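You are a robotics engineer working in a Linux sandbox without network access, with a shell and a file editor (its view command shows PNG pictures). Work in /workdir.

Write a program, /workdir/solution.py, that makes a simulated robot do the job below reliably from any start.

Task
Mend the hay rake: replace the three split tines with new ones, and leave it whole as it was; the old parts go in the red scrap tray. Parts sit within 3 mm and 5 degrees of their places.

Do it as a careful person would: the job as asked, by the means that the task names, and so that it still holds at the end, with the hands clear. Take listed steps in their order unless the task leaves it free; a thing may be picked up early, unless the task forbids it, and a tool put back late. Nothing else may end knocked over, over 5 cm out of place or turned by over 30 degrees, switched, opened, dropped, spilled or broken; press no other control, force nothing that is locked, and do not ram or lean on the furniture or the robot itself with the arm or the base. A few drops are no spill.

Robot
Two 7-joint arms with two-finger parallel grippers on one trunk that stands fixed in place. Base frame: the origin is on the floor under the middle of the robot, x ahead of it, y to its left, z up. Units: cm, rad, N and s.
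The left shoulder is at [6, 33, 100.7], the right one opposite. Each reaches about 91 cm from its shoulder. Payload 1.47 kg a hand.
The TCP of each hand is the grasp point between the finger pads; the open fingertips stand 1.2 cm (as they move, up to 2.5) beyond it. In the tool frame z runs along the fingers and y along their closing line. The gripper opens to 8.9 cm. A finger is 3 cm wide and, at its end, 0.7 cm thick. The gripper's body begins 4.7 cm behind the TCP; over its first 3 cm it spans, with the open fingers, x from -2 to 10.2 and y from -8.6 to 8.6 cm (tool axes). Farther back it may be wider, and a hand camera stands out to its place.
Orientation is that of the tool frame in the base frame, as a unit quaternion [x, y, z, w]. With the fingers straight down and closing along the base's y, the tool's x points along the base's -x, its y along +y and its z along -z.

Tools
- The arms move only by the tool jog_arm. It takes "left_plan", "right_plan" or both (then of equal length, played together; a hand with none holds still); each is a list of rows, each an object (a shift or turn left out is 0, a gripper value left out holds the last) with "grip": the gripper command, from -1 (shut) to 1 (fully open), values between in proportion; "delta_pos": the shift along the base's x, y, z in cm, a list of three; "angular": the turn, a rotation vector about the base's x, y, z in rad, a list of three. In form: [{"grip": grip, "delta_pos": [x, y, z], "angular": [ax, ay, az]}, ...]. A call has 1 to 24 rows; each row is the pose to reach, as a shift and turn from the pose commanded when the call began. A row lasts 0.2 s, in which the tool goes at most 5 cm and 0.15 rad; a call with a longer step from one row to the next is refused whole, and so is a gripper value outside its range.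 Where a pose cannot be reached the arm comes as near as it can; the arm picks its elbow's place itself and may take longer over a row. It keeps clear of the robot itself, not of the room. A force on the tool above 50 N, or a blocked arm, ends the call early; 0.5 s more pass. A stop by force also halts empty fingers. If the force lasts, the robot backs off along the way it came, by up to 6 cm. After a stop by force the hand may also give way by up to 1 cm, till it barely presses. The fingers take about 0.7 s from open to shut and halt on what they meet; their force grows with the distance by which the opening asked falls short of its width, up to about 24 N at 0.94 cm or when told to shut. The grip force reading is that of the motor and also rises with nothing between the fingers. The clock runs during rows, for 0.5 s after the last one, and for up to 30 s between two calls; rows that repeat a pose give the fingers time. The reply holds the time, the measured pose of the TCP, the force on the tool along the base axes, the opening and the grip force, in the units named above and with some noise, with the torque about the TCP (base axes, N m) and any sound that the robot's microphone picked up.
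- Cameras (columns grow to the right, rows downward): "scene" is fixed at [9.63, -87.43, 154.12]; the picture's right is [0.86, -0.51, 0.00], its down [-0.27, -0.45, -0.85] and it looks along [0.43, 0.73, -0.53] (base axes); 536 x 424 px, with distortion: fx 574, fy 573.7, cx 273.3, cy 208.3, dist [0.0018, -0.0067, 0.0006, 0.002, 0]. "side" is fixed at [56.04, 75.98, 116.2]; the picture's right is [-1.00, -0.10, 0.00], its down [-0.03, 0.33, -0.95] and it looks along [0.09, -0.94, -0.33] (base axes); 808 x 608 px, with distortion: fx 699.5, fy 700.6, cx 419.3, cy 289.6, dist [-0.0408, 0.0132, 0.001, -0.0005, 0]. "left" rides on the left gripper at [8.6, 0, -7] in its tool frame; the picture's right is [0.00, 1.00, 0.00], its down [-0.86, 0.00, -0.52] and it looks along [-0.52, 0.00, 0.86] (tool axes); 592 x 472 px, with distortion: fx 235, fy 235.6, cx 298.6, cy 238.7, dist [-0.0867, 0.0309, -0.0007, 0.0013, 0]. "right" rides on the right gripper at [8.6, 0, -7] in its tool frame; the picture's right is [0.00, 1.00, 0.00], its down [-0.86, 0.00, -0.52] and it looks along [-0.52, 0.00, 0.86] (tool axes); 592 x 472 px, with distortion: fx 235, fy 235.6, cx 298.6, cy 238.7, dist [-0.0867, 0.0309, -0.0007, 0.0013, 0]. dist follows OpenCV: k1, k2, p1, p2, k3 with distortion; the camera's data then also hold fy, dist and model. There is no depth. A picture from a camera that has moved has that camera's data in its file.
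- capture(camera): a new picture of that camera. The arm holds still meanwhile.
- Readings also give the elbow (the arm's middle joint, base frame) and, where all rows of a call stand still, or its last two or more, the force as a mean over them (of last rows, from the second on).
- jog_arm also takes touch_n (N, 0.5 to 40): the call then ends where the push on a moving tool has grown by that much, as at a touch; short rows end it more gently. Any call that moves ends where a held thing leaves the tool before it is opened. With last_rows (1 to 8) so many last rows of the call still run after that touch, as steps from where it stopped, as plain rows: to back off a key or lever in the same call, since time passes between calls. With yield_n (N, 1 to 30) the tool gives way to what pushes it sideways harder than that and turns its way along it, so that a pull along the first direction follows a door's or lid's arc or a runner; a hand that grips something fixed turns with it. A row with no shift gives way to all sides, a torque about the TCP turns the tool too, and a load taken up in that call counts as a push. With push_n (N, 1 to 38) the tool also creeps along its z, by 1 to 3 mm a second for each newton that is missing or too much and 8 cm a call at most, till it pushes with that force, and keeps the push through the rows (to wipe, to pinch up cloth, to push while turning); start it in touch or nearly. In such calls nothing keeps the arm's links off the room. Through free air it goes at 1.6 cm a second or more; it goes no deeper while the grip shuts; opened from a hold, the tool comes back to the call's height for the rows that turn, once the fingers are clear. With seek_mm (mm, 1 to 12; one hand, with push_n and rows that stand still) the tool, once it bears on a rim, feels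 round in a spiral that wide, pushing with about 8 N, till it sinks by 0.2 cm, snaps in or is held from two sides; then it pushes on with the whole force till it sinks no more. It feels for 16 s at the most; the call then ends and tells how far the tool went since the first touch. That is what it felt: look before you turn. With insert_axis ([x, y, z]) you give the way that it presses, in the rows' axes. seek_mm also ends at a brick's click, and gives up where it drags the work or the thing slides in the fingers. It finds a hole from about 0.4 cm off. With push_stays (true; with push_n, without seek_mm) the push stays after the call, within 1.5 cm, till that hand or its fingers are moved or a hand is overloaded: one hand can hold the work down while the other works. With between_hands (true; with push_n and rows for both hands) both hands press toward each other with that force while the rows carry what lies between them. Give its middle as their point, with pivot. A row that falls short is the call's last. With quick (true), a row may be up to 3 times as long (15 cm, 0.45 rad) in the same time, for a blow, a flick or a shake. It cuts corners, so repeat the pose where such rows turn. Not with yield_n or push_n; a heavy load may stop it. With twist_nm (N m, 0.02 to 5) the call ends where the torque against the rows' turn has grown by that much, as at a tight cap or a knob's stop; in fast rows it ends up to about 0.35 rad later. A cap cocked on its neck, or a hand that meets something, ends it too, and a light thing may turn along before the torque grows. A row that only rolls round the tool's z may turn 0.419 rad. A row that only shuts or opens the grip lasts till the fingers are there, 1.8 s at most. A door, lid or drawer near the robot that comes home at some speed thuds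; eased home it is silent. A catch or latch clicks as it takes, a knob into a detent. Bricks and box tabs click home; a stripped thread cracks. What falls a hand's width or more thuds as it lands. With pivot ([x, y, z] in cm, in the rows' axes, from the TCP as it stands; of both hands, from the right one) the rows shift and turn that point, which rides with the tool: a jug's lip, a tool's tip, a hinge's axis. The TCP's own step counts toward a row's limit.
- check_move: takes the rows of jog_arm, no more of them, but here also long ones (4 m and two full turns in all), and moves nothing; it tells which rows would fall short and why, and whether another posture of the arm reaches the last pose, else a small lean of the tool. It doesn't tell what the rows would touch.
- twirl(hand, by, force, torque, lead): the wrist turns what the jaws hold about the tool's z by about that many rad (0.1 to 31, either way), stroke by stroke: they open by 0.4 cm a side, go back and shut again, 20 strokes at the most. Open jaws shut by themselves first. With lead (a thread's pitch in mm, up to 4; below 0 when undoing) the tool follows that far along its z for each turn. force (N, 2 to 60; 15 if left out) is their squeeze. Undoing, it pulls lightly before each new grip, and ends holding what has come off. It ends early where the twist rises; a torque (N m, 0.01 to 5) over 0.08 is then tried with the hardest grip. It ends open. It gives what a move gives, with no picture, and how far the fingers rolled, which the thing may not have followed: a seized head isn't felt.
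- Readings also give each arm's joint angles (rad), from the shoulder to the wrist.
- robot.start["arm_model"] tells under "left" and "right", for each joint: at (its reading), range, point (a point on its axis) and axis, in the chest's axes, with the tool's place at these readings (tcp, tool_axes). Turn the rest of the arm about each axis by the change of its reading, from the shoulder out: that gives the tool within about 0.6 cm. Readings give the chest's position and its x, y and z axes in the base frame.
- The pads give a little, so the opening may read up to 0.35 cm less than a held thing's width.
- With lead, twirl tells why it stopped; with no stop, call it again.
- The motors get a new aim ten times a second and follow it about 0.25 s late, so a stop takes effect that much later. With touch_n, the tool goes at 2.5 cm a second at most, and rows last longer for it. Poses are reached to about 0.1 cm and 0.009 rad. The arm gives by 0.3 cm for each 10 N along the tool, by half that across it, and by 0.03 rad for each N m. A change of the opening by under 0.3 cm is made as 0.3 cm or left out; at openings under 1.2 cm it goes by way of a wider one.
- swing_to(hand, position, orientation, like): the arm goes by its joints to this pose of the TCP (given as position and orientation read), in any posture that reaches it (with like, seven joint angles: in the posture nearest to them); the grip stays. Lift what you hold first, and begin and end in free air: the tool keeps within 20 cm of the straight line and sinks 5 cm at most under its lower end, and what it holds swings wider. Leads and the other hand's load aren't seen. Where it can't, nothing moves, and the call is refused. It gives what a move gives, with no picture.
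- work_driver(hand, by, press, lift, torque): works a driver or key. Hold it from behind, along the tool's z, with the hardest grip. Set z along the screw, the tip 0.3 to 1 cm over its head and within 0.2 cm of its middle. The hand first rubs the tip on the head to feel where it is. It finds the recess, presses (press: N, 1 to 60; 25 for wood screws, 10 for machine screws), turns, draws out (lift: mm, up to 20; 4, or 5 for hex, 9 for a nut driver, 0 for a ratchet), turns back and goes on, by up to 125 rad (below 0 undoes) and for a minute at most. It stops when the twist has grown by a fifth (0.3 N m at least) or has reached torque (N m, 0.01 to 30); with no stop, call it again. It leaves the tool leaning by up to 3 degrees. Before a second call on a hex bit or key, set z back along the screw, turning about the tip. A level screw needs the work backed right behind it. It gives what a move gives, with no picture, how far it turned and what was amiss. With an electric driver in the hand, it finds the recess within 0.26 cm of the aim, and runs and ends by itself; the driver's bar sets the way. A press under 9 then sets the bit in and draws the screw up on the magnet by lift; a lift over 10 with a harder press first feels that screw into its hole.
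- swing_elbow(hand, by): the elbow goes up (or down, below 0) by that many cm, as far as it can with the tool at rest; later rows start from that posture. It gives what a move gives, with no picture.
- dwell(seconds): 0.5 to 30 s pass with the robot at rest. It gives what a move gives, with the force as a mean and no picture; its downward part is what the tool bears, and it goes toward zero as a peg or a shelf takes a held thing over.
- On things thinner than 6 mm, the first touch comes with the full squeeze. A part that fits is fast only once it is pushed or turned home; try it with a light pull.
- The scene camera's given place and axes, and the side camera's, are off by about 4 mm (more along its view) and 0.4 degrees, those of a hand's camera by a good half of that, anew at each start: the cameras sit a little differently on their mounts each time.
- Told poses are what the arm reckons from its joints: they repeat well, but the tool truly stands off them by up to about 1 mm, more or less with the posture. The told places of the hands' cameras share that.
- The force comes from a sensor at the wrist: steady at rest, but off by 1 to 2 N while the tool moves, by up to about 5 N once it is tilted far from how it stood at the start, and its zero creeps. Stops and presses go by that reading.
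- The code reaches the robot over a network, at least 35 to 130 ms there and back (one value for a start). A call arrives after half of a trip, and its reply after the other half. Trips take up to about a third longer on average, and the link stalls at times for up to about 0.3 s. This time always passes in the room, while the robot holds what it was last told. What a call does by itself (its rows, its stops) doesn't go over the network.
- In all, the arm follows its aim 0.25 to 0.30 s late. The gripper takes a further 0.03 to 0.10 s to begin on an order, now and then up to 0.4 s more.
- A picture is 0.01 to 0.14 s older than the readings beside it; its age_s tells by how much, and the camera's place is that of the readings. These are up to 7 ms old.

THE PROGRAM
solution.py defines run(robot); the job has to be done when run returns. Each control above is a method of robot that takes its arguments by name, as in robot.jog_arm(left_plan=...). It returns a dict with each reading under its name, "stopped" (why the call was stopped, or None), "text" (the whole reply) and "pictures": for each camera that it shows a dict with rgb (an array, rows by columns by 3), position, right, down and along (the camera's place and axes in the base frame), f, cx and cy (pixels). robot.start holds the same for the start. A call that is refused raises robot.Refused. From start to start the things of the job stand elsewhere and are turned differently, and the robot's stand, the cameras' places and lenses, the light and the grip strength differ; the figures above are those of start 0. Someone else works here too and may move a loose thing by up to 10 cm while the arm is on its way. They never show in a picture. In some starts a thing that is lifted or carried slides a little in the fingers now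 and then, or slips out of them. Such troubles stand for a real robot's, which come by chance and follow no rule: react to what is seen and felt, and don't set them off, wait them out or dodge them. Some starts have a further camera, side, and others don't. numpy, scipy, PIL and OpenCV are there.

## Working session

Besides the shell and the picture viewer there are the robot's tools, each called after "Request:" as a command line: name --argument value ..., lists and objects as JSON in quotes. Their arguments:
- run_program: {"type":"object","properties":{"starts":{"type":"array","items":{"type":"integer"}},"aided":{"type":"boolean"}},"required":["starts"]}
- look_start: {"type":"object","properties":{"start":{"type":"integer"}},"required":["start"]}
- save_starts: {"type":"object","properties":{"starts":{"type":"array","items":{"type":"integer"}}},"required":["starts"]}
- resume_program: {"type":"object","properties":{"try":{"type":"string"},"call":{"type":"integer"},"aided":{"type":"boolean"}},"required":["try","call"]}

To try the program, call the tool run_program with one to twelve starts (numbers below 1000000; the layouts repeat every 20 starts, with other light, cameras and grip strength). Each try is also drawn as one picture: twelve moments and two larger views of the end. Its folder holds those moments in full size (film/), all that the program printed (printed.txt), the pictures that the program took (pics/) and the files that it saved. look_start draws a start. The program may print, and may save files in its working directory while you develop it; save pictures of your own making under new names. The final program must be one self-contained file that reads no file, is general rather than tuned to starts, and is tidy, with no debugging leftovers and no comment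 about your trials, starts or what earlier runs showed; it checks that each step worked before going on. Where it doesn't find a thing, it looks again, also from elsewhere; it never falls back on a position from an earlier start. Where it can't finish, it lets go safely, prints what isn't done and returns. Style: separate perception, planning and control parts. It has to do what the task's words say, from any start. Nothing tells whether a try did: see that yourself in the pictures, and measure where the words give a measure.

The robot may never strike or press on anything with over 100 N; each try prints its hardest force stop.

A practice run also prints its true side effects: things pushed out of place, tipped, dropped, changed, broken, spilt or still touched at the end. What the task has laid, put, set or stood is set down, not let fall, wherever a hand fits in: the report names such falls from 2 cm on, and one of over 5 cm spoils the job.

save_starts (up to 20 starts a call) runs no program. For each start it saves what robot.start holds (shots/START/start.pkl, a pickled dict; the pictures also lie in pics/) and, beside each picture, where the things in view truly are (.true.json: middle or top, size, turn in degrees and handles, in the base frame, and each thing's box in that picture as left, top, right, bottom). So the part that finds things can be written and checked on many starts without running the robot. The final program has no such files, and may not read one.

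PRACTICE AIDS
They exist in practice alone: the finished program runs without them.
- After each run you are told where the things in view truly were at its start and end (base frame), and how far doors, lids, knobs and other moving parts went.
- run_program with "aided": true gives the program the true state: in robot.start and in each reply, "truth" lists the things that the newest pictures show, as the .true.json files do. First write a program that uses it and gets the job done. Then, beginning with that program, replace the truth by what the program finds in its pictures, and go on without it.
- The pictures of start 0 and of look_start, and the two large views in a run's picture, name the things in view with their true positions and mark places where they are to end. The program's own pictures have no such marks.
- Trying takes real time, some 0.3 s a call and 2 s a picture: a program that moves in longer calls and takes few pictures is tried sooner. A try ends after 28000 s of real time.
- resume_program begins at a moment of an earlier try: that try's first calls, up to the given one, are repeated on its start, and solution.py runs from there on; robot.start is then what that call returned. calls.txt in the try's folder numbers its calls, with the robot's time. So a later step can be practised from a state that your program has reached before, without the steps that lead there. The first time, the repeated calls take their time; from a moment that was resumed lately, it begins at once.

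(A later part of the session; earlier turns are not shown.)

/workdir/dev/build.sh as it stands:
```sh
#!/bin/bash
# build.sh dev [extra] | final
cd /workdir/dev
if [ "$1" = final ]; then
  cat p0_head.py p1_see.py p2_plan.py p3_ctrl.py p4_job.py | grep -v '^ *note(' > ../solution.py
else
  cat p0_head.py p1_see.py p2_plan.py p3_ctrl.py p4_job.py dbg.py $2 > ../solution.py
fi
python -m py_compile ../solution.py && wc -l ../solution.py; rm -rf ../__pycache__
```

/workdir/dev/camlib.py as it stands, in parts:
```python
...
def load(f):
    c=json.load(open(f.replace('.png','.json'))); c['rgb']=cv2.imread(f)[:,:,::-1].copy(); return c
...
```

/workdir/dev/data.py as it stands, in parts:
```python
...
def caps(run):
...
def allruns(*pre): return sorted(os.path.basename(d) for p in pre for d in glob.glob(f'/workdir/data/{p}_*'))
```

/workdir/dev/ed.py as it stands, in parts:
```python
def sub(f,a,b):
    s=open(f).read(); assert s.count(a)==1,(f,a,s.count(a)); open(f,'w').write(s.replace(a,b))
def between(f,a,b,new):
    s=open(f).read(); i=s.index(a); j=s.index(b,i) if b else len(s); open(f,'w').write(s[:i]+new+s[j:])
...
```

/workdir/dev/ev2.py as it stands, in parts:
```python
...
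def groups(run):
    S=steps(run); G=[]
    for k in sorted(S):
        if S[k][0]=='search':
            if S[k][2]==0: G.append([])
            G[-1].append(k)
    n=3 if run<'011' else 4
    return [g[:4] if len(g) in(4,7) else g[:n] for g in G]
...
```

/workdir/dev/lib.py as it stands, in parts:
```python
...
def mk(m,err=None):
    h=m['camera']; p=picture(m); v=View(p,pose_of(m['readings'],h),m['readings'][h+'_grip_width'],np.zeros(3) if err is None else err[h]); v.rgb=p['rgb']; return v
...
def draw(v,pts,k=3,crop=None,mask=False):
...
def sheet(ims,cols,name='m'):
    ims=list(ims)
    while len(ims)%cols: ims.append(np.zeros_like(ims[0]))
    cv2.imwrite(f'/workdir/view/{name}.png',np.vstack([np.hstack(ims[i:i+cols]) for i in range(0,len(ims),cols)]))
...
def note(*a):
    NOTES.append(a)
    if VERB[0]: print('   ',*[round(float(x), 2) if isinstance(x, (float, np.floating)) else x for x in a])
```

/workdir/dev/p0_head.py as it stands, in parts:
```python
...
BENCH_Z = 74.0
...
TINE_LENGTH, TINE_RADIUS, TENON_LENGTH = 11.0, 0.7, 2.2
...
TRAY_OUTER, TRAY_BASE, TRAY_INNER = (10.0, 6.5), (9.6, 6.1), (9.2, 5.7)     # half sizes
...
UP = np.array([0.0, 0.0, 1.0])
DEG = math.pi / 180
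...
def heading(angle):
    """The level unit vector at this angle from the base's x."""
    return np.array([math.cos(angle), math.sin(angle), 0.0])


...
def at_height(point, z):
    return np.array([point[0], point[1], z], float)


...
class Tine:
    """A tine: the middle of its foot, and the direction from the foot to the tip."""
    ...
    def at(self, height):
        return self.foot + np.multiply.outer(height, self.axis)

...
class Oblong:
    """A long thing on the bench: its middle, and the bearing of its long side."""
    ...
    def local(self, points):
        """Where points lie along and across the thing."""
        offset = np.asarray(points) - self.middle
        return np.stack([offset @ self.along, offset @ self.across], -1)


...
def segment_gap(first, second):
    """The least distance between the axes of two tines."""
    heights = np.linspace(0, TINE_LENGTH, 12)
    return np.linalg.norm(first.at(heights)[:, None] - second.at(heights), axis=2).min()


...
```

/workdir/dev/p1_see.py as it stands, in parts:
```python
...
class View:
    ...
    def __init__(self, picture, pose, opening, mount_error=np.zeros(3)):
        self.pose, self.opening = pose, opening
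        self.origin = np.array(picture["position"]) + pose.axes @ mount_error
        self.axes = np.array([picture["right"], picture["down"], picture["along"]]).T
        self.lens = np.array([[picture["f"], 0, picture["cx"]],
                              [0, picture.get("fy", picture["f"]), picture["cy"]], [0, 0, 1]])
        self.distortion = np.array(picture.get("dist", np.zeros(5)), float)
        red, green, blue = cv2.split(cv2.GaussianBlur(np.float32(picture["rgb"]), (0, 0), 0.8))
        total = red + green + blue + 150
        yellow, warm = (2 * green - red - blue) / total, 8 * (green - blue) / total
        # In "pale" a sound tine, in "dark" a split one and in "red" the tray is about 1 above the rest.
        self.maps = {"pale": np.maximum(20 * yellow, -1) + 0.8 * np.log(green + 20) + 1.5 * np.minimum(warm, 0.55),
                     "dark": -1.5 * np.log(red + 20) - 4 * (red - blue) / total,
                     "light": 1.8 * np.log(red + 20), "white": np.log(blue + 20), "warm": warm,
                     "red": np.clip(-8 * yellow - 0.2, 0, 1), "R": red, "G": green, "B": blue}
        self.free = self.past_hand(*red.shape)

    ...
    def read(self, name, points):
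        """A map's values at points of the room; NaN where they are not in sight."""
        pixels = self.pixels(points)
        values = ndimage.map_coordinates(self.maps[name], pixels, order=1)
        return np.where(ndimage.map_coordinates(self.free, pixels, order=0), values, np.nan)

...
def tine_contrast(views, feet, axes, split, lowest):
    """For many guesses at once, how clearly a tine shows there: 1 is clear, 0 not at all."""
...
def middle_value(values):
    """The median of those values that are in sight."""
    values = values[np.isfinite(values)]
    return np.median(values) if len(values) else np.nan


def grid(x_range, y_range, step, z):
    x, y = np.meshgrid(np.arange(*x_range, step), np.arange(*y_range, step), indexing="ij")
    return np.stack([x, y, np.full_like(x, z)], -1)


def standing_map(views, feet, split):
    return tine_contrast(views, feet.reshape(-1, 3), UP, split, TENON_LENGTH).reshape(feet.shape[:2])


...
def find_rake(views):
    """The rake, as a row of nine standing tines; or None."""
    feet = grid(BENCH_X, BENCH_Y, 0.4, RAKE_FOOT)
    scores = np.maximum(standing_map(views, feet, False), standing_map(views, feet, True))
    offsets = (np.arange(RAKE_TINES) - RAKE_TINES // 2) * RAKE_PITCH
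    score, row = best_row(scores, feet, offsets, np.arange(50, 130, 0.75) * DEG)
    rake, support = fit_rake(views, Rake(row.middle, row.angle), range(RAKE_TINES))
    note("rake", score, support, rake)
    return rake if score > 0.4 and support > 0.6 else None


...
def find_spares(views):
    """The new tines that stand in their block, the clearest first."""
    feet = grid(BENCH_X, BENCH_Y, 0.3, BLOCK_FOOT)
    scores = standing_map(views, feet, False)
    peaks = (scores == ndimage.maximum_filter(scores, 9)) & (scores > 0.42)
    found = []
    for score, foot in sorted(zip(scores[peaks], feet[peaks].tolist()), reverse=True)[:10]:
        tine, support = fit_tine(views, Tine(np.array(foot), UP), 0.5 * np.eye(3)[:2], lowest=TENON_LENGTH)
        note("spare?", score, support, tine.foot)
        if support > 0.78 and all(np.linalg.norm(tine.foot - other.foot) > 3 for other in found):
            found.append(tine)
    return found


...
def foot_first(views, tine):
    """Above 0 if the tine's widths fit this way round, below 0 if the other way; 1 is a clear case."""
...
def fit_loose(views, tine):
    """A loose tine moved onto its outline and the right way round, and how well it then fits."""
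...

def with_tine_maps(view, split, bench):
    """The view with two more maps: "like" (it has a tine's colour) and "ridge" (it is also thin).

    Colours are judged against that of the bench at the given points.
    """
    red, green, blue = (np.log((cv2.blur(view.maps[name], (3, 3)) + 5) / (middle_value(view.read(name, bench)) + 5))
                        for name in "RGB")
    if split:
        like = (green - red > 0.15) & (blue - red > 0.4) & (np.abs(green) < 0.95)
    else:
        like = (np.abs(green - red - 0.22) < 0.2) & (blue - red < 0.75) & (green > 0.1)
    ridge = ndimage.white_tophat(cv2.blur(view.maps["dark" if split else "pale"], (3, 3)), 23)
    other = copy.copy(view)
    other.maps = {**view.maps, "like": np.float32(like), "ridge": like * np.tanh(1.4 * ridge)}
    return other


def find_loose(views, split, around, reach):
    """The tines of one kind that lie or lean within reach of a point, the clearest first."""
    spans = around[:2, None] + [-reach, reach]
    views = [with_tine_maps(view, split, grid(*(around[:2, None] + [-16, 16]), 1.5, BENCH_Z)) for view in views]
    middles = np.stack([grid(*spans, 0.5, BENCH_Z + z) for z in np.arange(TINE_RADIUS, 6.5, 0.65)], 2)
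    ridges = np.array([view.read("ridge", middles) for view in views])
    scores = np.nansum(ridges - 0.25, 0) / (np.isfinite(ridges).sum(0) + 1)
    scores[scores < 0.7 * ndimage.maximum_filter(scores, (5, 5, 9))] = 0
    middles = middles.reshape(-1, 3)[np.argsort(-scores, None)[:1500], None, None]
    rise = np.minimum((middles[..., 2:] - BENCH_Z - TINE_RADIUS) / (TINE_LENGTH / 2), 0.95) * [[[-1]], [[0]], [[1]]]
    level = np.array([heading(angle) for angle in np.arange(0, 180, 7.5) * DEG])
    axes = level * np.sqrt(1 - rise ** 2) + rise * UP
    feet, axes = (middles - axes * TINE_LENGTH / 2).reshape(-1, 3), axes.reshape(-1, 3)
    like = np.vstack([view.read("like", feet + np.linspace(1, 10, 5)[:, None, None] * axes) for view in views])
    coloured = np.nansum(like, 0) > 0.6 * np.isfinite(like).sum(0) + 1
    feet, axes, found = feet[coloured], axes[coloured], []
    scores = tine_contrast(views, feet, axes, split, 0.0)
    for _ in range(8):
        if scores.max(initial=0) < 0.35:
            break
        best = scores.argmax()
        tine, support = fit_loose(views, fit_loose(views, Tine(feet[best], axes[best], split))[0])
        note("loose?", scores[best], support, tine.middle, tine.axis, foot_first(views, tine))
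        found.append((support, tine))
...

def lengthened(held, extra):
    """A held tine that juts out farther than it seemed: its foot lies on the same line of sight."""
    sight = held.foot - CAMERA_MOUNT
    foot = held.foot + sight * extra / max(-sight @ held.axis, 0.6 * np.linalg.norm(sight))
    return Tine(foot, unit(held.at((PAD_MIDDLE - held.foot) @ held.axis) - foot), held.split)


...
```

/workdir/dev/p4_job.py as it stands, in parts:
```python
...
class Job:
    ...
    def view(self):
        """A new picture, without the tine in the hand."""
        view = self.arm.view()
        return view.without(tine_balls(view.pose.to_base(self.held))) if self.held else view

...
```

```bash
cd /workdir/dev; sed -n 95,175p p1_see.py; cat ev2.py; cat data.py; cat lib.py; cat ed.py; cat lg.sh; ls /workdir/data /workdir/runs
```

```text
        jump = np.nan_to_num(jump)
        best = (jump * (1 - 0.5 * steps ** 2)).argmax(1)[:, None]
        strength = np.take_along_axis(jump, best, 1)
        near = np.abs(offsets - np.take_along_axis(offsets, best, 1)) < 2.5 * size
        plain = near * np.nan_to_num(plain)
        weights = near * np.maximum(plain - 0.7 * plain.max(1, keepdims=True), 1e-9)
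        return (offsets * weights).sum(1) / weights.sum(1), np.where(unseen, np.nan, strength[:, 0])


def fit_outline(views, outline, spread, reaches=(0.5, 0.3, 0.1, 0.0), names=EDGE_MAPS):
    """Changes a model until its outline lies on the edges in the pictures.

    `outline(view, change)` gives points of the outline and the directions out of it, and `spread`
    how large each number of the change is likely to be. Blur may swell or shrink the whole outline
    a little; that is fitted too. Returns the change, and the share of the outline in sight that
    then lies on an edge.
    """
    spread, change = np.array(spread), np.zeros(len(spread))
    for reach in reaches:
        parts = []
        for view in views:
            points, outward = outline(view, change)
            gaps, strength = view.edges(points, outward, reach, names)
            slopes = [((outline(view, change + 0.01 * step)[0] - points) * outward).sum(1) / 0.01
                      for step in np.diag(spread)]
            parts.append(np.c_[strength, (np.array([gaps, *slopes]) / view.pixel_size(points)).T,
                               np.full(len(gaps), SWELLING)])
        rows = np.vstack(parts)
        rows = rows[~np.isnan(rows[:, 0])]
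        trust, gaps, slopes = np.clip(3.5 * rows[:, 0] - 0.4, 0, 1), rows[:, 1], rows[:, 2:]
        step, scale = np.zeros(len(spread) + 1), 0.8 + 5 * reach
        for _ in range(6):
            weighted = slopes.T * trust / (1 + ((gaps - slopes @ step) / scale) ** 2) ** 2
            step = np.linalg.solve(weighted @ slopes + np.eye(len(step)),
                                   weighted @ gaps - np.r_[change / spread, 0])
        change = change + step[:-1] * spread
    SW.append(step[-1]*SWELLING)
    return change, (trust * (np.abs(gaps - slopes @ step) < 1.3)).sum() / (len(rows) + 3)


def find_mount_error(views):
    """How far the camera sits from its given place, judged by the open fingers in its pictures."""
    def outline(view, change):
        edges = FINGER_EDGES + np.outer([1, 1, 0], [0, view.opening / 2, 0])
        start, end, out = np.moveaxis(np.vstack([edges, edges * [1, -1, 1]]), 1, 0)
        points = np.linspace(start, end, 5) - change
        normals = unit(np.cross(end - start, points - CAMERA_MOUNT))
        normals *= np.sign((normals * out).sum(-1, keepdims=True))
        return (view.pose.point + points.reshape(-1, 3) @ view.pose.axes.T,
                normals.reshape(-1, 3) @ view.pose.axes.T)

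    whole = [copy.copy(view) for view in views]
    for view in whole:
        view.free = np.ones_like(view.free)
    error, support = fit_outline(whole, outline, [0.2] * 3)
    return error if support > 0.5 else np.zeros(3)


def tine_outline(view, tine, lowest=0.0):
    """Points on the outline of a tine above a height, and the directions out of it."""
    side = unit(np.cross(tine.axis, tine.foot - view.origin))
    heights = np.r_[0.5:1.4:0.4, 2.5:10.6:0.6]
    heights = heights[heights > lowest]
    outward = [np.tile(sign * side, (len(heights), 1)) for sign in (-1, 1)]
    points = [tine.at(heights) + tine_radius(heights)[:, None] * out for out in outward]
    ends = [(lowest, -1, range(-54, 55, 18)), (TINE_LENGTH, 1, range(-54, 55, 18)), (TENON_LENGTH, -1, [-65, 65])]
    for height, sign, angles in ends:
        angles, rings = np.c_[angles] * DEG, TINE_OUTLINE[sign * (height - TINE_OUTLINE[:, 0]) >= 0]
        out = sign * np.cos(angles) * unit(np.cross(tine.at(height) - view.origin, side)) + np.sin(angles) * side
        radial = unit(out - np.outer(out @ tine.axis, tine.axis) + 1e-6 * side)
        corners = tine.at(rings[:, 0])[:, None] + rings[:, 1, None, None] * radial
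        points.append(corners[(corners * out).sum(-1).argmax(0), np.arange(len(out))])
        outward.append(out)
    return np.vstack(points), np.vstack(outward)


def tine_contrast(views, feet, axes, split, lowest):
    """For many guesses at once, how clearly a tine shows there: 1 is clear, 0 not at all."""
    heights = np.linspace(lowest + 0.6, TINE_LENGTH - 0.6, 7)[:, None, None]
    beside = tine_radius(heights) + 0.55
    name, total, count = "dark" if split else "pale", 0.0, 3.0
from lib import *
from multiprocessing import Pool
cv2.setNumThreads(1)
def groups(run):
    S=steps(run); G=[]
    for k in sorted(S):
        if S[k][0]=='search':
            if S[k][2]==0: G.append([])
            G[-1].append(k)
    n=3 if run<'011' else 4
    return [g[:4] if len(g) in(4,7) else g[:n] for g in G]
def setup(run):
    C=caps(run); err={}
    for m in C:
        if m['camera'] not in err: err[m['camera']]=find_mount_error([mk(m)])
    rake=true_rake([t for m in C[:6] for t in m['truth']])
    leaf=find_leaflet([mk(C[k],err).without(rake_balls(rake,range(9))) for k in (1,2,4,5)])
    return C,err,rake,leaf
def one(run):
    C,err,rake,leaf=setup(run); out=[]
    for g in groups(run):
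        T=list({(t['name'],tuple(t.get('centre',t.get('top')))):t for k in g for t in C[k-1]['truth']}.values())
        filled=[i for i in range(9) if i not in(2,3,7) or any('centre' in t and np.linalg.norm(t['centre']-rake.seat(i).middle)<1 for t in T)]
        ob=[rake_balls(rake,filled)]+[tine_balls(Tine(at_height(t['centre'],BLOCK_FOOT),UP)) for t in T if t['name']=='ash tine' and abs(t['centre'][2]-80.3)<.2]
        if leaf: ob.append(leaflet_balls(leaf)+[0,0,0,0.7])
        V=[mk(C[k-1],err).without(np.vstack(ob)) for k in g]
        around=np.mean([v.pose.point for v in V],0)+[3+12*(V[0].pose.point[2]>105),0,0]
        for split in (False,True):
            L=[np.array(t['centre']) for t in T if t['name']==('split tine' if split else 'ash tine') and t['tilt']>10 and np.abs(t['centre']-around)[:2].max()<25]
            tr=[t for t in T if 'top' in t]
            if split and tr:
                tray=Oblong(at_height(tr[0]['top'],0),tr[0]['yaw']*DEG); L=[c for c in L if (np.abs(tray.local(c))>TRAY_OUTER).any()]
                V=[v.without(balls(tray.point(*np.mgrid[-8:9:2, -4:5:2].reshape(2, -1), TRAY_RIM - 1),1.5)) for v in V]
            NOTES.clear(); t0=time.time(); F=find_loose(V,split,around,30)
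            out.append((run,g[0],split,L,F,[n[1:] for n in NOTES if n[0]=='loose?'],time.time()-t0))
    return out
if __name__=='__main__':
    O=[o for r in Pool(2).map(one,allruns(*sys.argv[1:]),1) for o in r]
    pickle.dump([(a,b,c,d,[(f.foot,f.axis) for f in e],f,g) for a,b,c,d,e,f,g in O],open('/tmp/ev2.pkl','wb'))
    for split in (False,True):
        tp=fp=fn=0; TF=[];FF=[]; miss=[]; fps=[]
        for run,k,s,L,F,N,t in O:
            if s!=split: continue
            for c in L:
                if any(np.linalg.norm(f.middle-c)<1.2 for f in F): tp+=1
                else: fn+=1; miss.append((run[9:],k,c.round().astype(int).tolist()))
            for f in F:
                if all(np.linalg.norm(f.middle-c)>1.2 for c in L): fp+=1; fps.append((run[9:],k,f.middle.round().astype(int).tolist(),round(float(min([np.linalg.norm(f.middle-c) for c in L]+[99])))))
            for n in N:
                d=min([np.linalg.norm(n[2]-c) for c in L]+[99])
                if d<1.2: TF.append([n[0],n[1],*n[4:]])
                elif d>5: FF.append([n[0],n[1],*n[4:]])
        print('split' if split else 'ash','tp',tp,'fn',fn,'fp',fp); print(' miss',miss[:14]); print(' fp',fps[:14])
        print(' true',np.nanpercentile(TF,[0,5,50,95,100],axis=0).T.round(2).tolist()); print(' false',np.nanpercentile(FF,[0,5,50,95,100],axis=0).T.round(2).tolist())
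    print('time',np.mean([o[-1] for o in O]))
import glob,json,cv2,numpy as np,os
def caps(run):
    d=f'/workdir/data/{run}'
    pics=sorted(f for f in glob.glob(d+'/pics/*.png') if not os.path.basename(f).startswith('000'))
    out=[]
    for k,f in enumerate(pics):
        j=f'{d}/cap{k+1:03d}.json'
        m=json.load(open(j)) if os.path.exists(j) else {}
        m['file']=f; m['camera']=f.split('_')[-1][:-4]; out.append(m)
    return out
def picture(m):
    c=json.load(open(m['file'].replace('.png','.json'))); c['rgb']=cv2.imread(m['file'])[:,:,::-1].copy(); return c
RUNS=[f'007_start{s}' for s in (20,22,27,32,35,38)]
def steps(run):
    """cap number -> (step name, args, nth capture within step)"""
    out={}; cur=('survey',''); n=0
    for l in open(f'/workdir/data/{run}/log.txt'):
        if l.startswith('STEP') and "'" in l: cur=(l.split("'")[1],l.split("'")[2].strip(',) \n')); n=0
        elif ' cap ' in l and l.lstrip().startswith('#'): out[int(l.split()[3])]=(*cur,n); n+=1
    return out
def allruns(*pre): return sorted(os.path.basename(d) for p in pre for d in glob.glob(f'/workdir/data/{p}_*'))
import pickle,time,sys
from data import *
exec(''.join(open('/workdir/dev/'+f).read() for f in ('p0_head.py','p1_see.py','p2_plan.py')))
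def pose_of(r,h): return Pose(np.array(r[h+'_position']),Rotation.from_quat(r[h+'_orientation']).as_matrix())
def mk(m,err=None):
    h=m['camera']; p=picture(m); v=View(p,pose_of(m['readings'],h),m['readings'][h+'_grip_width'],np.zeros(3) if err is None else err[h]); v.rgb=p['rgb']; return v
def startview(s,h):
    st=pickle.load(open(f'/workdir/shots/{s}/start.pkl','rb')); v=View(st['pictures'][h],pose_of(st,h),st[h+'_grip_width']); v.rgb=st['pictures'][h]['rgb']; return v
def true_rake(T):
    rk=np.array(sorted({tuple(t['centre']) for t in T if 'tine' in t['name'] and t['centre'][2]>82},key=lambda c:c[1]))
    d=np.polyfit(np.arange(9),rk,1)[0]
    return Rake(at_height(rk.mean(0),0),bearing(d))
def draw(v,pts,k=3,crop=None,mask=False):
    im=v.rgb[:,:,::-1].copy()
    if mask: im[~v.free]=im[~v.free]//2+np.uint8([100,0,0])
    im=cv2.resize(im,None,fx=k,fy=k,interpolation=cv2.INTER_CUBIC)
    for P,col in zip(pts,((0,0,255),(0,255,0),(255,0,0),(255,0,255),(0,255,255),(255,255,0))*9):
        for r,c in v.pixels(np.reshape(P,(-1,3))).T: cv2.circle(im,(int((c+.5)*k),int((r+.5)*k)),1,col,-1)
    if crop is not None:
        r,c=(v.pixels(np.array(crop[0]))*k).astype(int); w,h=crop[1:]
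        im=cv2.warpAffine(im,np.float32([[1,0,w//2-c],[0,1,h//2-r]]),(w,h))
    return im
def sheet(ims,cols,name='m'):
    ims=list(ims)
    while len(ims)%cols: ims.append(np.zeros_like(ims[0]))
    cv2.imwrite(f'/workdir/view/{name}.png',np.vstack([np.hstack(ims[i:i+cols]) for i in range(0,len(ims),cols)]))
np.set_printoptions(precision=2,suppress=True,linewidth=200)
NOTES=[]; VERB=[False]
def note(*a):
    NOTES.append(a)
    if VERB[0]: print('   ',*[round(float(x), 2) if isinstance(x, (float, np.floating)) else x for x in a])
def sub(f,a,b):
    s=open(f).read(); assert s.count(a)==1,(f,a,s.count(a)); open(f,'w').write(s.replace(a,b))
def between(f,a,b,new):
    s=open(f).read(); i=s.index(a); j=s.index(b,i) if b else len(s); open(f,'w').write(s[:i]+new+s[j:])
H,S,P,C,J='p0_head.py','p1_see.py','p2_plan.py','p3_ctrl.py','p4_job.py'
#!/bin/bash
# lg.sh run pattern nlines
grep -m1 -A${3:-40} "$2" /workdir/data/$1/log.txt | sed 's/ q=\[[^]]*\]//; s/; the commanded pose is now the measured one//; s/np.float64//g' | cut -c1-190
/workdir/data:
006_start1
007_start20
007_start22
007_start27
007_start32
007_start35
007_start38
008_start0
008_start1
008_start22
009_start0
009_start39
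009_start42
009_start43
009_start45
009_start46
009_start47
009_start49
009_start50
009_start51
009_start53
009_start57
010_start51
010_start53
010_start60
010_start64
010_start68
010_start72

/workdir/runs:
002_start4
003_start4
004_start4
005_start0
005_start1
005_start14
005_start19
005_start3
005_start8
006_start1
007_start20
007_start22
007_start27
007_start32
007_start35
007_start38
008_start0
008_start1
008_start22
009_start0
009_start39
009_start42
009_start43
009_start45
009_start46
009_start47
009_start49
009_start50
009_start51
009_start53
009_start57
010_start51
010_start53
010_start60
010_start64
010_start68
010_start72
```

```bash
cd /workdir/dev; export OMP_NUM_THREADS=1 OPENBLAS_NUM_THREADS=1; ./build.sh dev; cat > t11.py <<'E'
from lib import *
from ev2 import groups
ims=[]
seen=set()
for run in allruns('010'):
    C=caps(run)
    for g in groups(run):
        for k in g[:3]:
            for t in C[k-1]['truth']:
                if t['name']=='split tine' and t['tilt']>10:
                    c=np.array(t['centre']); key=(run,tuple((c/3).round()),k-g[0])
                    tr=[u for kk in g for u in C[kk-1]['truth'] if 'top' in u]
                    if tr and (np.abs(Oblong(at_height(tr[0]['top'],0),tr[0]['yaw']*DEG).local(c))<TRAY_OUTER).all(): continue
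                    v=mk(C[k-1])
                    if key in seen or np.linalg.norm((v.origin-c)[:2])>25 or k-g[0]==1: continue
                    seen.add(key)
                    im=draw(v,[c],2,(c,300,240)); cv2.putText(im,f'{run[9:]} {k} {c.round().astype(int).tolist()}',(2,14),0,0.45,(255,255,255),1); ims.append(im)
print(len(ims)); sheet(ims[:20],5)
E
python t11.py
```

```text
1706 ../solution.py
22
```

View /workdir/view/m.png

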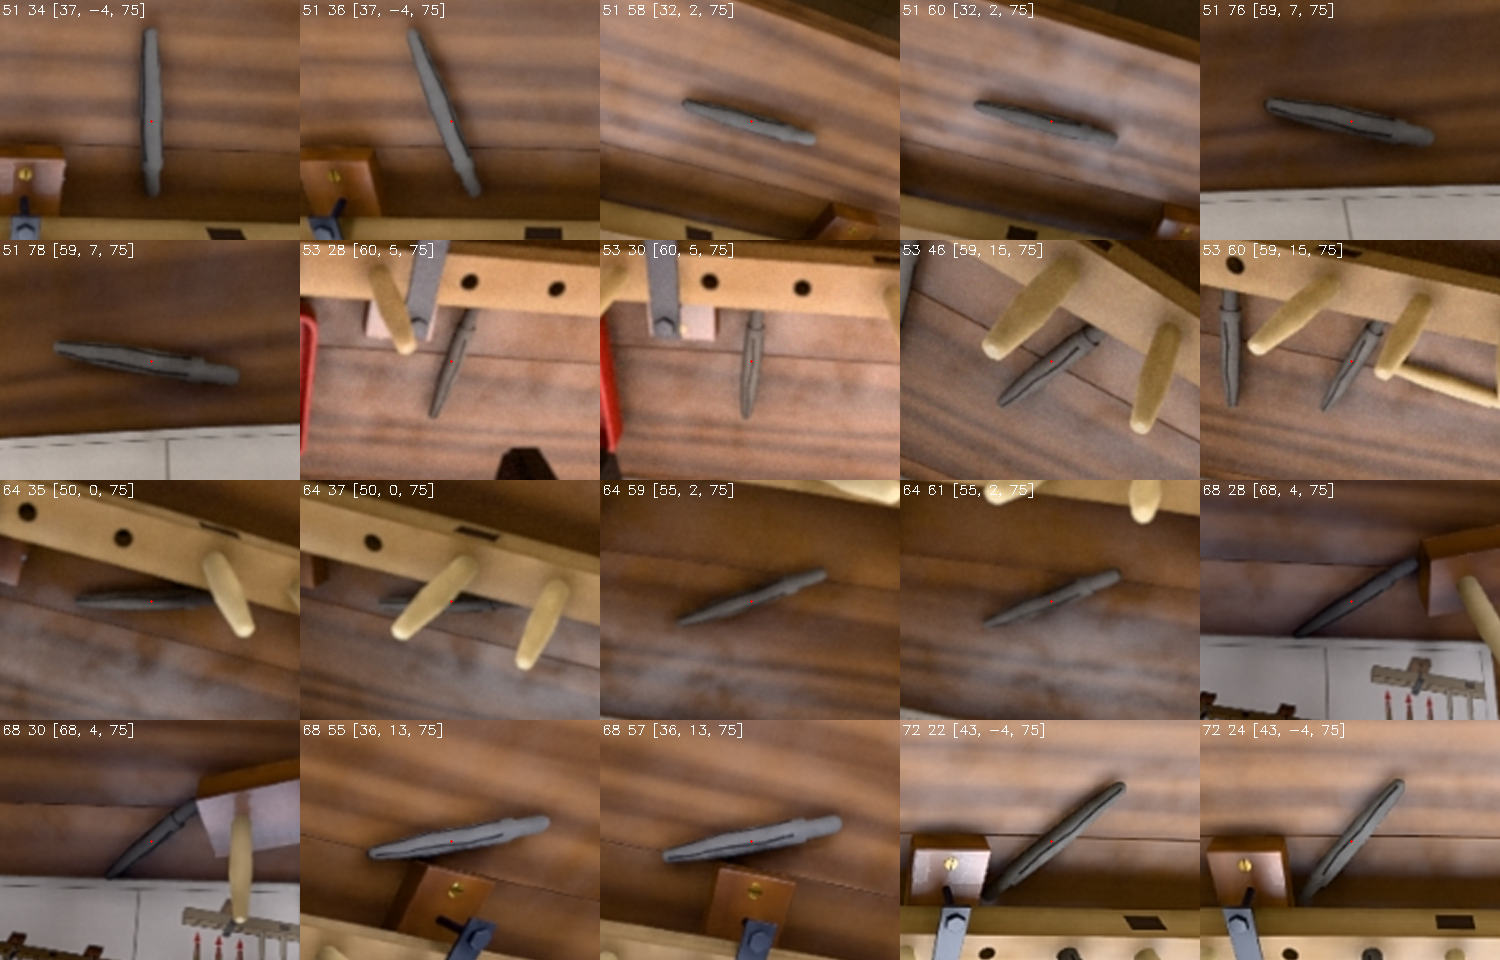

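```bash
cd /workdir/dev; export OMP_NUM_THREADS=1 OPENBLAS_NUM_THREADS=1; python - <<'E'
import cv2,numpy as np
im=cv2.GaussianBlur(cv2.imread('/workdir/view/m.png').astype(np.float32),(0,0),1.6); B,G,R=cv2.split(im)
m=6*np.log((G+20)/(R+20))-0.8*np.log(R+20)
m=m-np.median(m)
cv2.imwrite('/workdir/view/m2.png',cv2.resize(np.clip(80+m*60,0,255).astype(np.uint8),None,fx=.7,fy=.7,interpolation=cv2.INTER_AREA))
E
python -c "
import json;print([t for t in json.load(open('/workdir/data/010_start51/cap034.json'))['truth'] if t['name']=='split tine'])"
```

```text
[{'name': 'split tine', 'centre': [42.8, 19.7, 82.5], 'size': [1.4, 1.4, 11.0], 'yaw': -85.0, 'tilt': 0, 'foot_top_z': [77.0, 88.0]}, {'name': 'split tine', 'centre': [36.6, -3.9, 74.7], 'size': [1.4, 1.4, 11.0], 'yaw': -71.0, 'tilt': 90, 'foot_top_z': [73.8, 75.6]}, {'name': 'split tine', 'centre': [59.9, -21.7, 75.1], 'size': [1.4, 1.4, 11.0], 'yaw': -40.0, 'tilt': 90, 'foot_top_z': [74.1, 76.1]}]
```

View /workdir/view/m2.png

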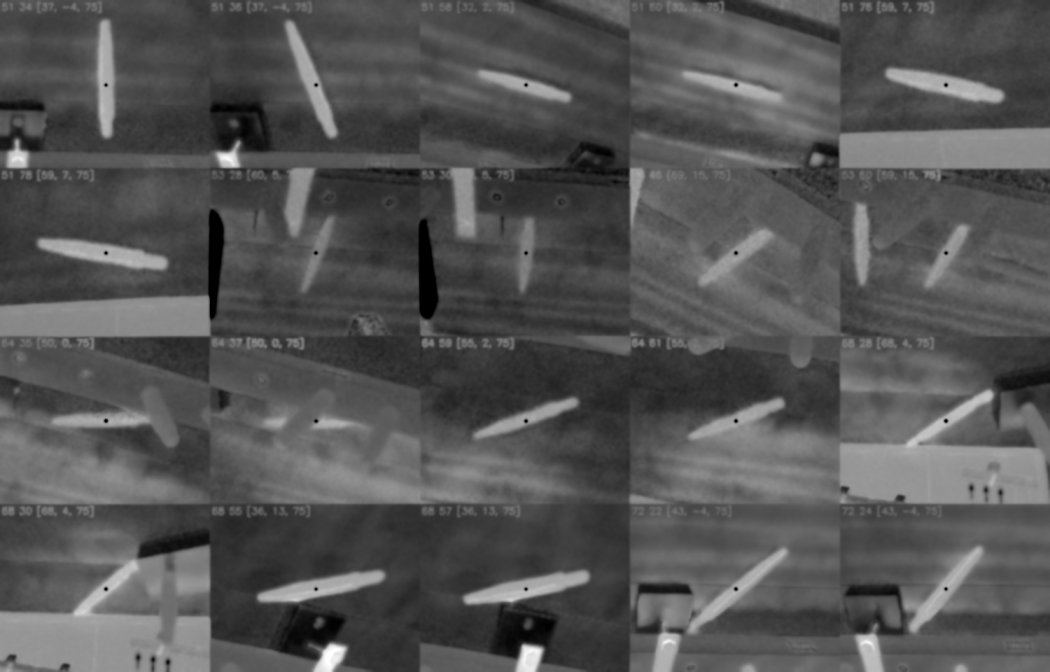

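```bash
cd /workdir/dev; export OMP_NUM_THREADS=1 OPENBLAS_NUM_THREADS=1; sed -n 170,186p p1_see.py; grep -n "standing_map\|tine_contrast" *.py | grep -v "^t[0-9]"; python - <<'E'
from ed import *
sub(S,'''def tine_contrast(views, feet, axes, split, lowest):
    """For many guesses at once, how clearly a tine shows there: 1 is clear, 0 not at all."""''','''def tine_contrast(views, feet, axes, name, lowest):
    """For many guesses at once, how clearly a tine shows in a map: 1 is clear, 0 not at all."""''')
sub(S,'''    name, total, count = "dark" if split else "pale", 0.0, 3.0''','''    total, count = 0.0, 3.0''')
sub(S,'''def standing_map(views, feet, split):
    return tine_contrast(views, feet.reshape(-1, 3), UP, split, TENON_LENGTH)''','''def standing_map(views, feet, name):
    return tine_contrast(views, feet.reshape(-1, 3), UP, name, TENON_LENGTH)''')
sub(S,'standing_map(views, feet, False), standing_map(views, feet, True)','standing_map(views, feet, "pale"), standing_map(views, feet, "dark")')
sub(S,'scores = standing_map(views, feet, False)','scores = standing_map(views, feet, "pale")')
sub(S,'''                     "light": 1.8''','''                     "grey": 5 * np.log(green + 20) - 5.7 * np.log(red + 20),
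                     "light": 1.8''')
between(S,'def with_tine_maps','def lengthened','''def with_tine_maps(view, split, bench):
    """The view with more maps: "tine", "like" (it has a tine's colour) and "ridge" (it is also thin).

    Colours are judged against that of the bench at the given points.
    """
    red, green, blue = (np.log((cv2.blur(view.maps[name], (3, 3)) + 5) / (middle_value(view.read(name, bench)) + 5))
                        for name in "RGB")
    if split:
        like = (green - red > 0.1) & (blue - red > 0.1) & (np.abs(green) < 1.1)
    else:
        like = (np.abs(green - red - 0.22) < 0.2) & (blue - red < 0.75) & (green > 0.1)
    tine, other = view.maps["grey" if split else "pale"], copy.copy(view)
    ridge = ndimage.white_tophat(cv2.blur(tine, (3, 3)), 23)
    other.maps = {**view.maps, "tine": tine, "like": np.float32(like), "ridge": like * np.tanh(1.4 * ridge)}
    return other


def find_loose(views, split, around, reach):
    """The tines of one kind that lie or lean within reach of a point, the clearest first."""
    spans = around[:2, None] + [-reach, reach]
    views = [with_tine_maps(view, split, grid(*(around[:2, None] + [-16, 16]), 1.5, BENCH_Z)) for view in views]
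    middles = np.stack([grid(*spans, 0.5, BENCH_Z + z) for z in np.arange(TINE_RADIUS, 6.5, 0.65)], 2)
    ridges = np.array([view.read("ridge", middles) for view in views])
    scores = np.nansum(ridges - 0.25, 0) / (np.isfinite(ridges).sum(0) + 1)
    scores[scores < 0.7 * ndimage.maximum_filter(scores, (5, 5, 9))] = 0
    middles = middles.reshape(-1, 3)[np.argsort(-scores, None)[:1500], None, None]
    rise = np.minimum((middles[..., 2:] - BENCH_Z - TINE_RADIUS) / (TINE_LENGTH / 2), 0.95) * [[[-1]], [[0]], [[1]]]
    level = np.array([heading(angle) for angle in np.arange(0, 180, 7.5) * DEG])
    axes = level * np.sqrt(1 - rise ** 2) + rise * UP
    feet, axes = (middles - axes * TINE_LENGTH / 2).reshape(-1, 3), axes.reshape(-1, 3)
    like = np.vstack([view.read("like", feet + np.linspace(1, 10, 5)[:, None, None] * axes) for view in views])
    coloured = np.nansum(like, 0) > 0.6 * np.isfinite(like).sum(0) + 1
    feet, axes, found = feet[coloured], axes[coloured], []
    scores = tine_contrast(views, feet, axes, "tine", 0.0)
    for _ in range(8):
        if scores.max(initial=0) < 0.35:
            break
        best = scores.argmax()
        tine, support = fit_loose(views, fit_loose(views, Tine(feet[best], axes[best], split))[0])
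        note("loose?", scores[best], support, tine.middle, tine.axis, foot_first(views, tine))
        found.append((support, tine))
        offsets = feet + axes * TINE_LENGTH / 2 - tine.at(np.linspace(0, TINE_LENGTH, 8))[:, None]
        scores[np.linalg.norm(offsets * [1, 1, 0.4], axis=2).min(0) < 1.3] = -1
        scores[best] = -1
    found = [tine for support, tine in sorted(found, key=lambda pair: -pair[0]) if support > 0.7]
    return [tine for rank, tine in enumerate(found) if all(segment_gap(tine, other) > 0.8 for other in found[:rank])]


''')
E
python ev2.py 010
```

```text
def tine_contrast(views, feet, axes, split, lowest):
    """For many guesses at once, how clearly a tine shows there: 1 is clear, 0 not at all."""
    heights = np.linspace(lowest + 0.6, TINE_LENGTH - 0.6, 7)[:, None, None]
    beside = tine_radius(heights) + 0.55
    name, total, count = "dark" if split else "pale", 0.0, 3.0
    for view in views:
        middles, side = feet + heights * axes, unit(np.cross(axes, feet - view.origin))
        inside = view.read(name, middles)
        outside = np.fmax(view.read(name, middles + beside * side), view.read(name, middles - beside * side))
        ends = middles[[0, -1]]
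        beyond = view.read(name, ends + [[[-1.3]], [[1.3]]] * unit(np.cross(ends - view.origin, side)))
        contrast = np.tanh(1.4 * np.vstack([inside - outside, inside[[0, -1]] - beyond]))
        total, count = total + np.nansum(contrast, 0), count + np.isfinite(contrast).sum(0)
    return total / count


p1_see.py:171:def tine_contrast(views, feet, axes, split, lowest):
p1_see.py:198:def standing_map(views, feet, split):
p1_see.py:199:    return tine_contrast(views, feet.reshape(-1, 3), UP, split, TENON_LENGTH).reshape(feet.shape[:2])
p1_see.py:228:    scores = np.maximum(standing_map(views, feet, False), standing_map(views, feet, True))
p1_see.py:267:    scores = standing_map(views, feet, False)
p1_see.py:414:    scores = tine_contrast(views, feet, axes, split, 0.0)
ash tp 22 fn 5 fp 20
 miss [('64', 123, [69, 12, 75]), ('64', 126, [69, 12, 75]), ('64', 129, [69, 12, 75]), ('64', 132, [69, 12, 75]), ('72', 82, [52, 22, 77])]
 fp [('51', 47, [57, -20, 78], 99), ('51', 82, [52, -25, 79], 99), ('51', 82, [38, -27, 80], 99), ('51', 82, [44, -5, 76], 99), ('51', 109, [53, 2, 75], 99), ('51', 115, [53, 2, 75], 99), ('51', 115, [51, 4, 79], 99), ('51', 121, [59, 15, 77], 3), ('53', 11, [74, 19, 75], 99), ('64', 48, [41, -22, 79], 99), ('64', 70, [67, 8, 76], 99), ('68', 14, [51, -28, 77], 99), ('68', 23, [47, 17, 78], 99), ('68', 31, [59, -16, 75], 99)]
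 true [[0.45, 0.56, 0.74, 0.87, 0.88], [0.73, 0.89, 0.98, 0.98, 0.98], [0.02, 0.03, 0.57, 1.04, 1.09]]
 false [[0.35, 0.36, 0.42, 0.71, 0.88], [0.0, 0.0, 0.44, 0.76, 0.98], [0.0, 0.0, 0.24, 1.25, 1.84]]
split tp 45 fn 15 fp 48
 miss [('51', 58, [32, 2, 75]), ('51', 79, [59, 7, 75]), ('51', 121, [61, 7, 75]), ('53', 46, [59, 15, 75]), ('60', 39, [85, -2, 75]), ('60', 42, [85, -2, 75]), ('60', 53, [85, -2, 75]), ('64', 38, [50, 0, 75]), ('68', 31, [68, 4, 75]), ('68', 61, [36, 13, 75]), ('68', 78, [36, 13, 75]), ('68', 101, [36, 13, 75]), ('72', 25, [43, -4, 75]), ('72', 28, [43, -4, 75])]
 fp [('51', 10, [69, -7, 78], 99), ('51', 16, [76, -6, 75], 99), ('51', 28, [26, -27, 79], 99), ('51', 52, [70, -7, 79], 34), ('51', 73, [59, 7, 75], 99), ('51', 76, [94, -26, 77], 48), ('51', 79, [104, 12, 77], 45), ('51', 89, [58, 7, 76], 2), ('51', 121, [57, 8, 79], 6), ('51', 121, [57, 10, 79], 6), ('53', 11, [86, -7, 75], 99), ('53', 31, [67, -10, 78], 17), ('53', 46, [55, 8, 79], 9), ('53', 46, [55, 16, 77], 5)]
 true [[0.48, 0.53, 0.75, 0.86, 0.88], [0.58, 0.66, 0.83, 0.94, 0.98], [0.02, 0.11, 0.62, 1.24, 1.4]]
 false [[0.35, 0.36, 0.52, 0.75, 0.85], [0.0, 0.22, 0.57, 0.89, 0.98], [0.0, 0.0, 0.28, 1.36, 2.1]]
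time 0.9535455836190118
```

```bash
cd /workdir/dev; export OMP_NUM_THREADS=1 OPENBLAS_NUM_THREADS=1; cat t10.py; python t10.py 010 | cut -c1-200 | head -50; grep -l "left the tool" /workdir/data/00[6-9]*/log.txt | while read f; do echo $f; grep -B3 -m1 "left the tool" $f | sed 's/ q=\[[^]]*\]//' | cut -c1-170; done
```

```text
from lib import *
def true_axis(t):
    h=t['foot_top_z'][1]-t['foot_top_z'][0]
    return heading((t['yaw']+90)*DEG)
def scene(run):
    C=caps(run); T0=[t for m in C[:6] for t in m['truth']]; rake=true_rake(T0); return C,rake
if __name__=='__main__':
  for run in allruns(*sys.argv[1:]):
    C,rake=scene(run); seen=[]; print(run,rake.middle[:2],end=' ')
    for m in C:
        for t in m['truth']:
            c=np.array(t.get('centre',t.get('top')))
            if t['name'] in('tine block','hay rake leaflet') or 'top' in t:
                if t['name'] not in [s for s in seen if isinstance(s,str)]: seen.append(t['name']); print(t['name'].split()[-1],rake.local(c).round(0),end=' ')
                if 'top' in t: tray=Oblong(at_height(c,0),t['yaw']*DEG)
    print(); seen=[]
    for k,m in enumerate(C):
        for t in m['truth']:
            if not t['name'].endswith(' tine'): continue
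            c=np.array(t['centre']); h=m['camera']
            if t['tilt']>10 and np.linalg.norm(c-m['readings'][h+'_position'])>6 and all(np.linalg.norm(c-s)>1.5 for s in seen):
                seen.append(c); inn=(np.abs(tray.local(c))<TRAY_OUTER).all()
                print('  ',k+1,t['name'][:3],rake.local(c).round(1).tolist(),'z',round(c[2]-74,1),'tilt',t['tilt'],'ang',round((t['yaw']+90-rake.angle/DEG+90)%180-90),'TRAY'*int(inn),end=';')
    print()
010_start51 [44.22  2.96] tray [-30.  11.] block [32. 10.] leaflet [ 9. 30.] 
   16 spl [-25.9, 13.6] z 1.1 tilt 90 ang -45 TRAY;   34 spl [-6.2, -8.2] z 0.7 tilt 90 ang -76 ;   58 spl [0.0, -12.2] z 0.7 tilt 90 ang 0 ;   66 spl [-32.7, 8.6] z 1.1 tilt 90 ang 0 TRAY;   70 spl [
010_start53 [51.4  14.22] tray [-30.  12.] block [27. 11.] leaflet [-1. 34.] 
   11 spl [-28.0, 13.6] z 1.1 tilt 90 ang -3 TRAY;   28 spl [-9.0, 8.4] z 0.7 tilt 90 ang 86 ;   40 spl [0.5, 7.5] z 0.7 tilt 90 ang 66 ;   58 ash [7.9, 7.8] z 0.7 tilt 90 ang -8 ;   70 ash [5.8, 9.5]
010_start60 [61.26 -2.64] tray [-12.  14.] block [21. 17.] leaflet [ 7. 37.] 
   12 spl [-8.8, 17.0] z 1.1 tilt 90 ang 3 ;   16 spl [-7.7, 15.8] z 1.1 tilt 90 ang 7 TRAY;   21 spl [-7.7, 13.8] z 1.5 tilt 90 ang 12 TRAY;   36 spl [2.5, 24.0] z 0.7 tilt 90 ang 31 ;   53 ash [17.6
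010_start64 [44.84  2.37] tray [-30.  11.] block [34.  9.] leaflet [-1. 33.] 
   16 spl [-34.1, 9.1] z 1.1 tilt 90 ang 25 TRAY;   26 spl [-29.8, 14.4] z 1.1 tilt 90 ang 1 TRAY;   35 spl [-2.3, 5.0] z 0.7 tilt 90 ang 17 ;   59 spl [-0.3, 9.9] z 0.7 tilt 90 ang 29 ;   78 spl [-27
010_start68 [43.36 -0.8 ] tray [-30.  12.] block [18. 20.] leaflet [-2. 39.] 
   11 spl [-26.9, 8.5] z 1.1 tilt 90 ang 2 TRAY;   23 spl [6.0, 24.7] z 0.7 tilt 90 ang 45 ;   39 spl [-27.5, 14.7] z 1.1 tilt 90 ang 0 TRAY;   55 spl [13.3, -7.7] z 0.7 tilt 90 ang 21 ;   90 ash [26.
010_start72 [49.02  2.92] tray [-30.  12.] block [27.  8.] leaflet [12. 32.] 
   22 spl [-7.3, -5.7] z 0.7 tilt 90 ang 51 ;   42 spl [-22.9, 16.9] z 2.7 tilt 69 ang 53 TRAY;   48 spl [2.0, -11.3] z 0.7 tilt 90 ang 4 ;   61 ash [26.7, 16.1] z 0.7 tilt 90 ang 9 ;   82 ash [19.6, 
/workdir/data/008_start1/log.txt
held 0.85 (array([-0.02,  0.01,  0.08]), np.float64(-0.36893844025081896))
STEP ('insert', 3)
plan reach the hole 0.18
   #230 jog l t=320.7 p=[61.54, 20.25, 98.87] F=[0.4, 0.3, 0.4] w=0.0 g=22.9 stopped in row 11 (left hand): the held thing left the tool; the commanded pose is now the me
/workdir/data/009_start43/log.txt
held 0.83 (array([ 0.16, -0.01, -0.04]), np.float64(1.2207829879524388))
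STEP ('insert', 2)
plan reach the hole 0.26
   #191 jog l t=287.8 p=[53.87, 14.11, 98.99] F=[-0.2, 0.1, 0.7] w=0.0 g=22.5 stopped in row 17 (left hand): the held thing left the tool; the commanded pose is now the m
```

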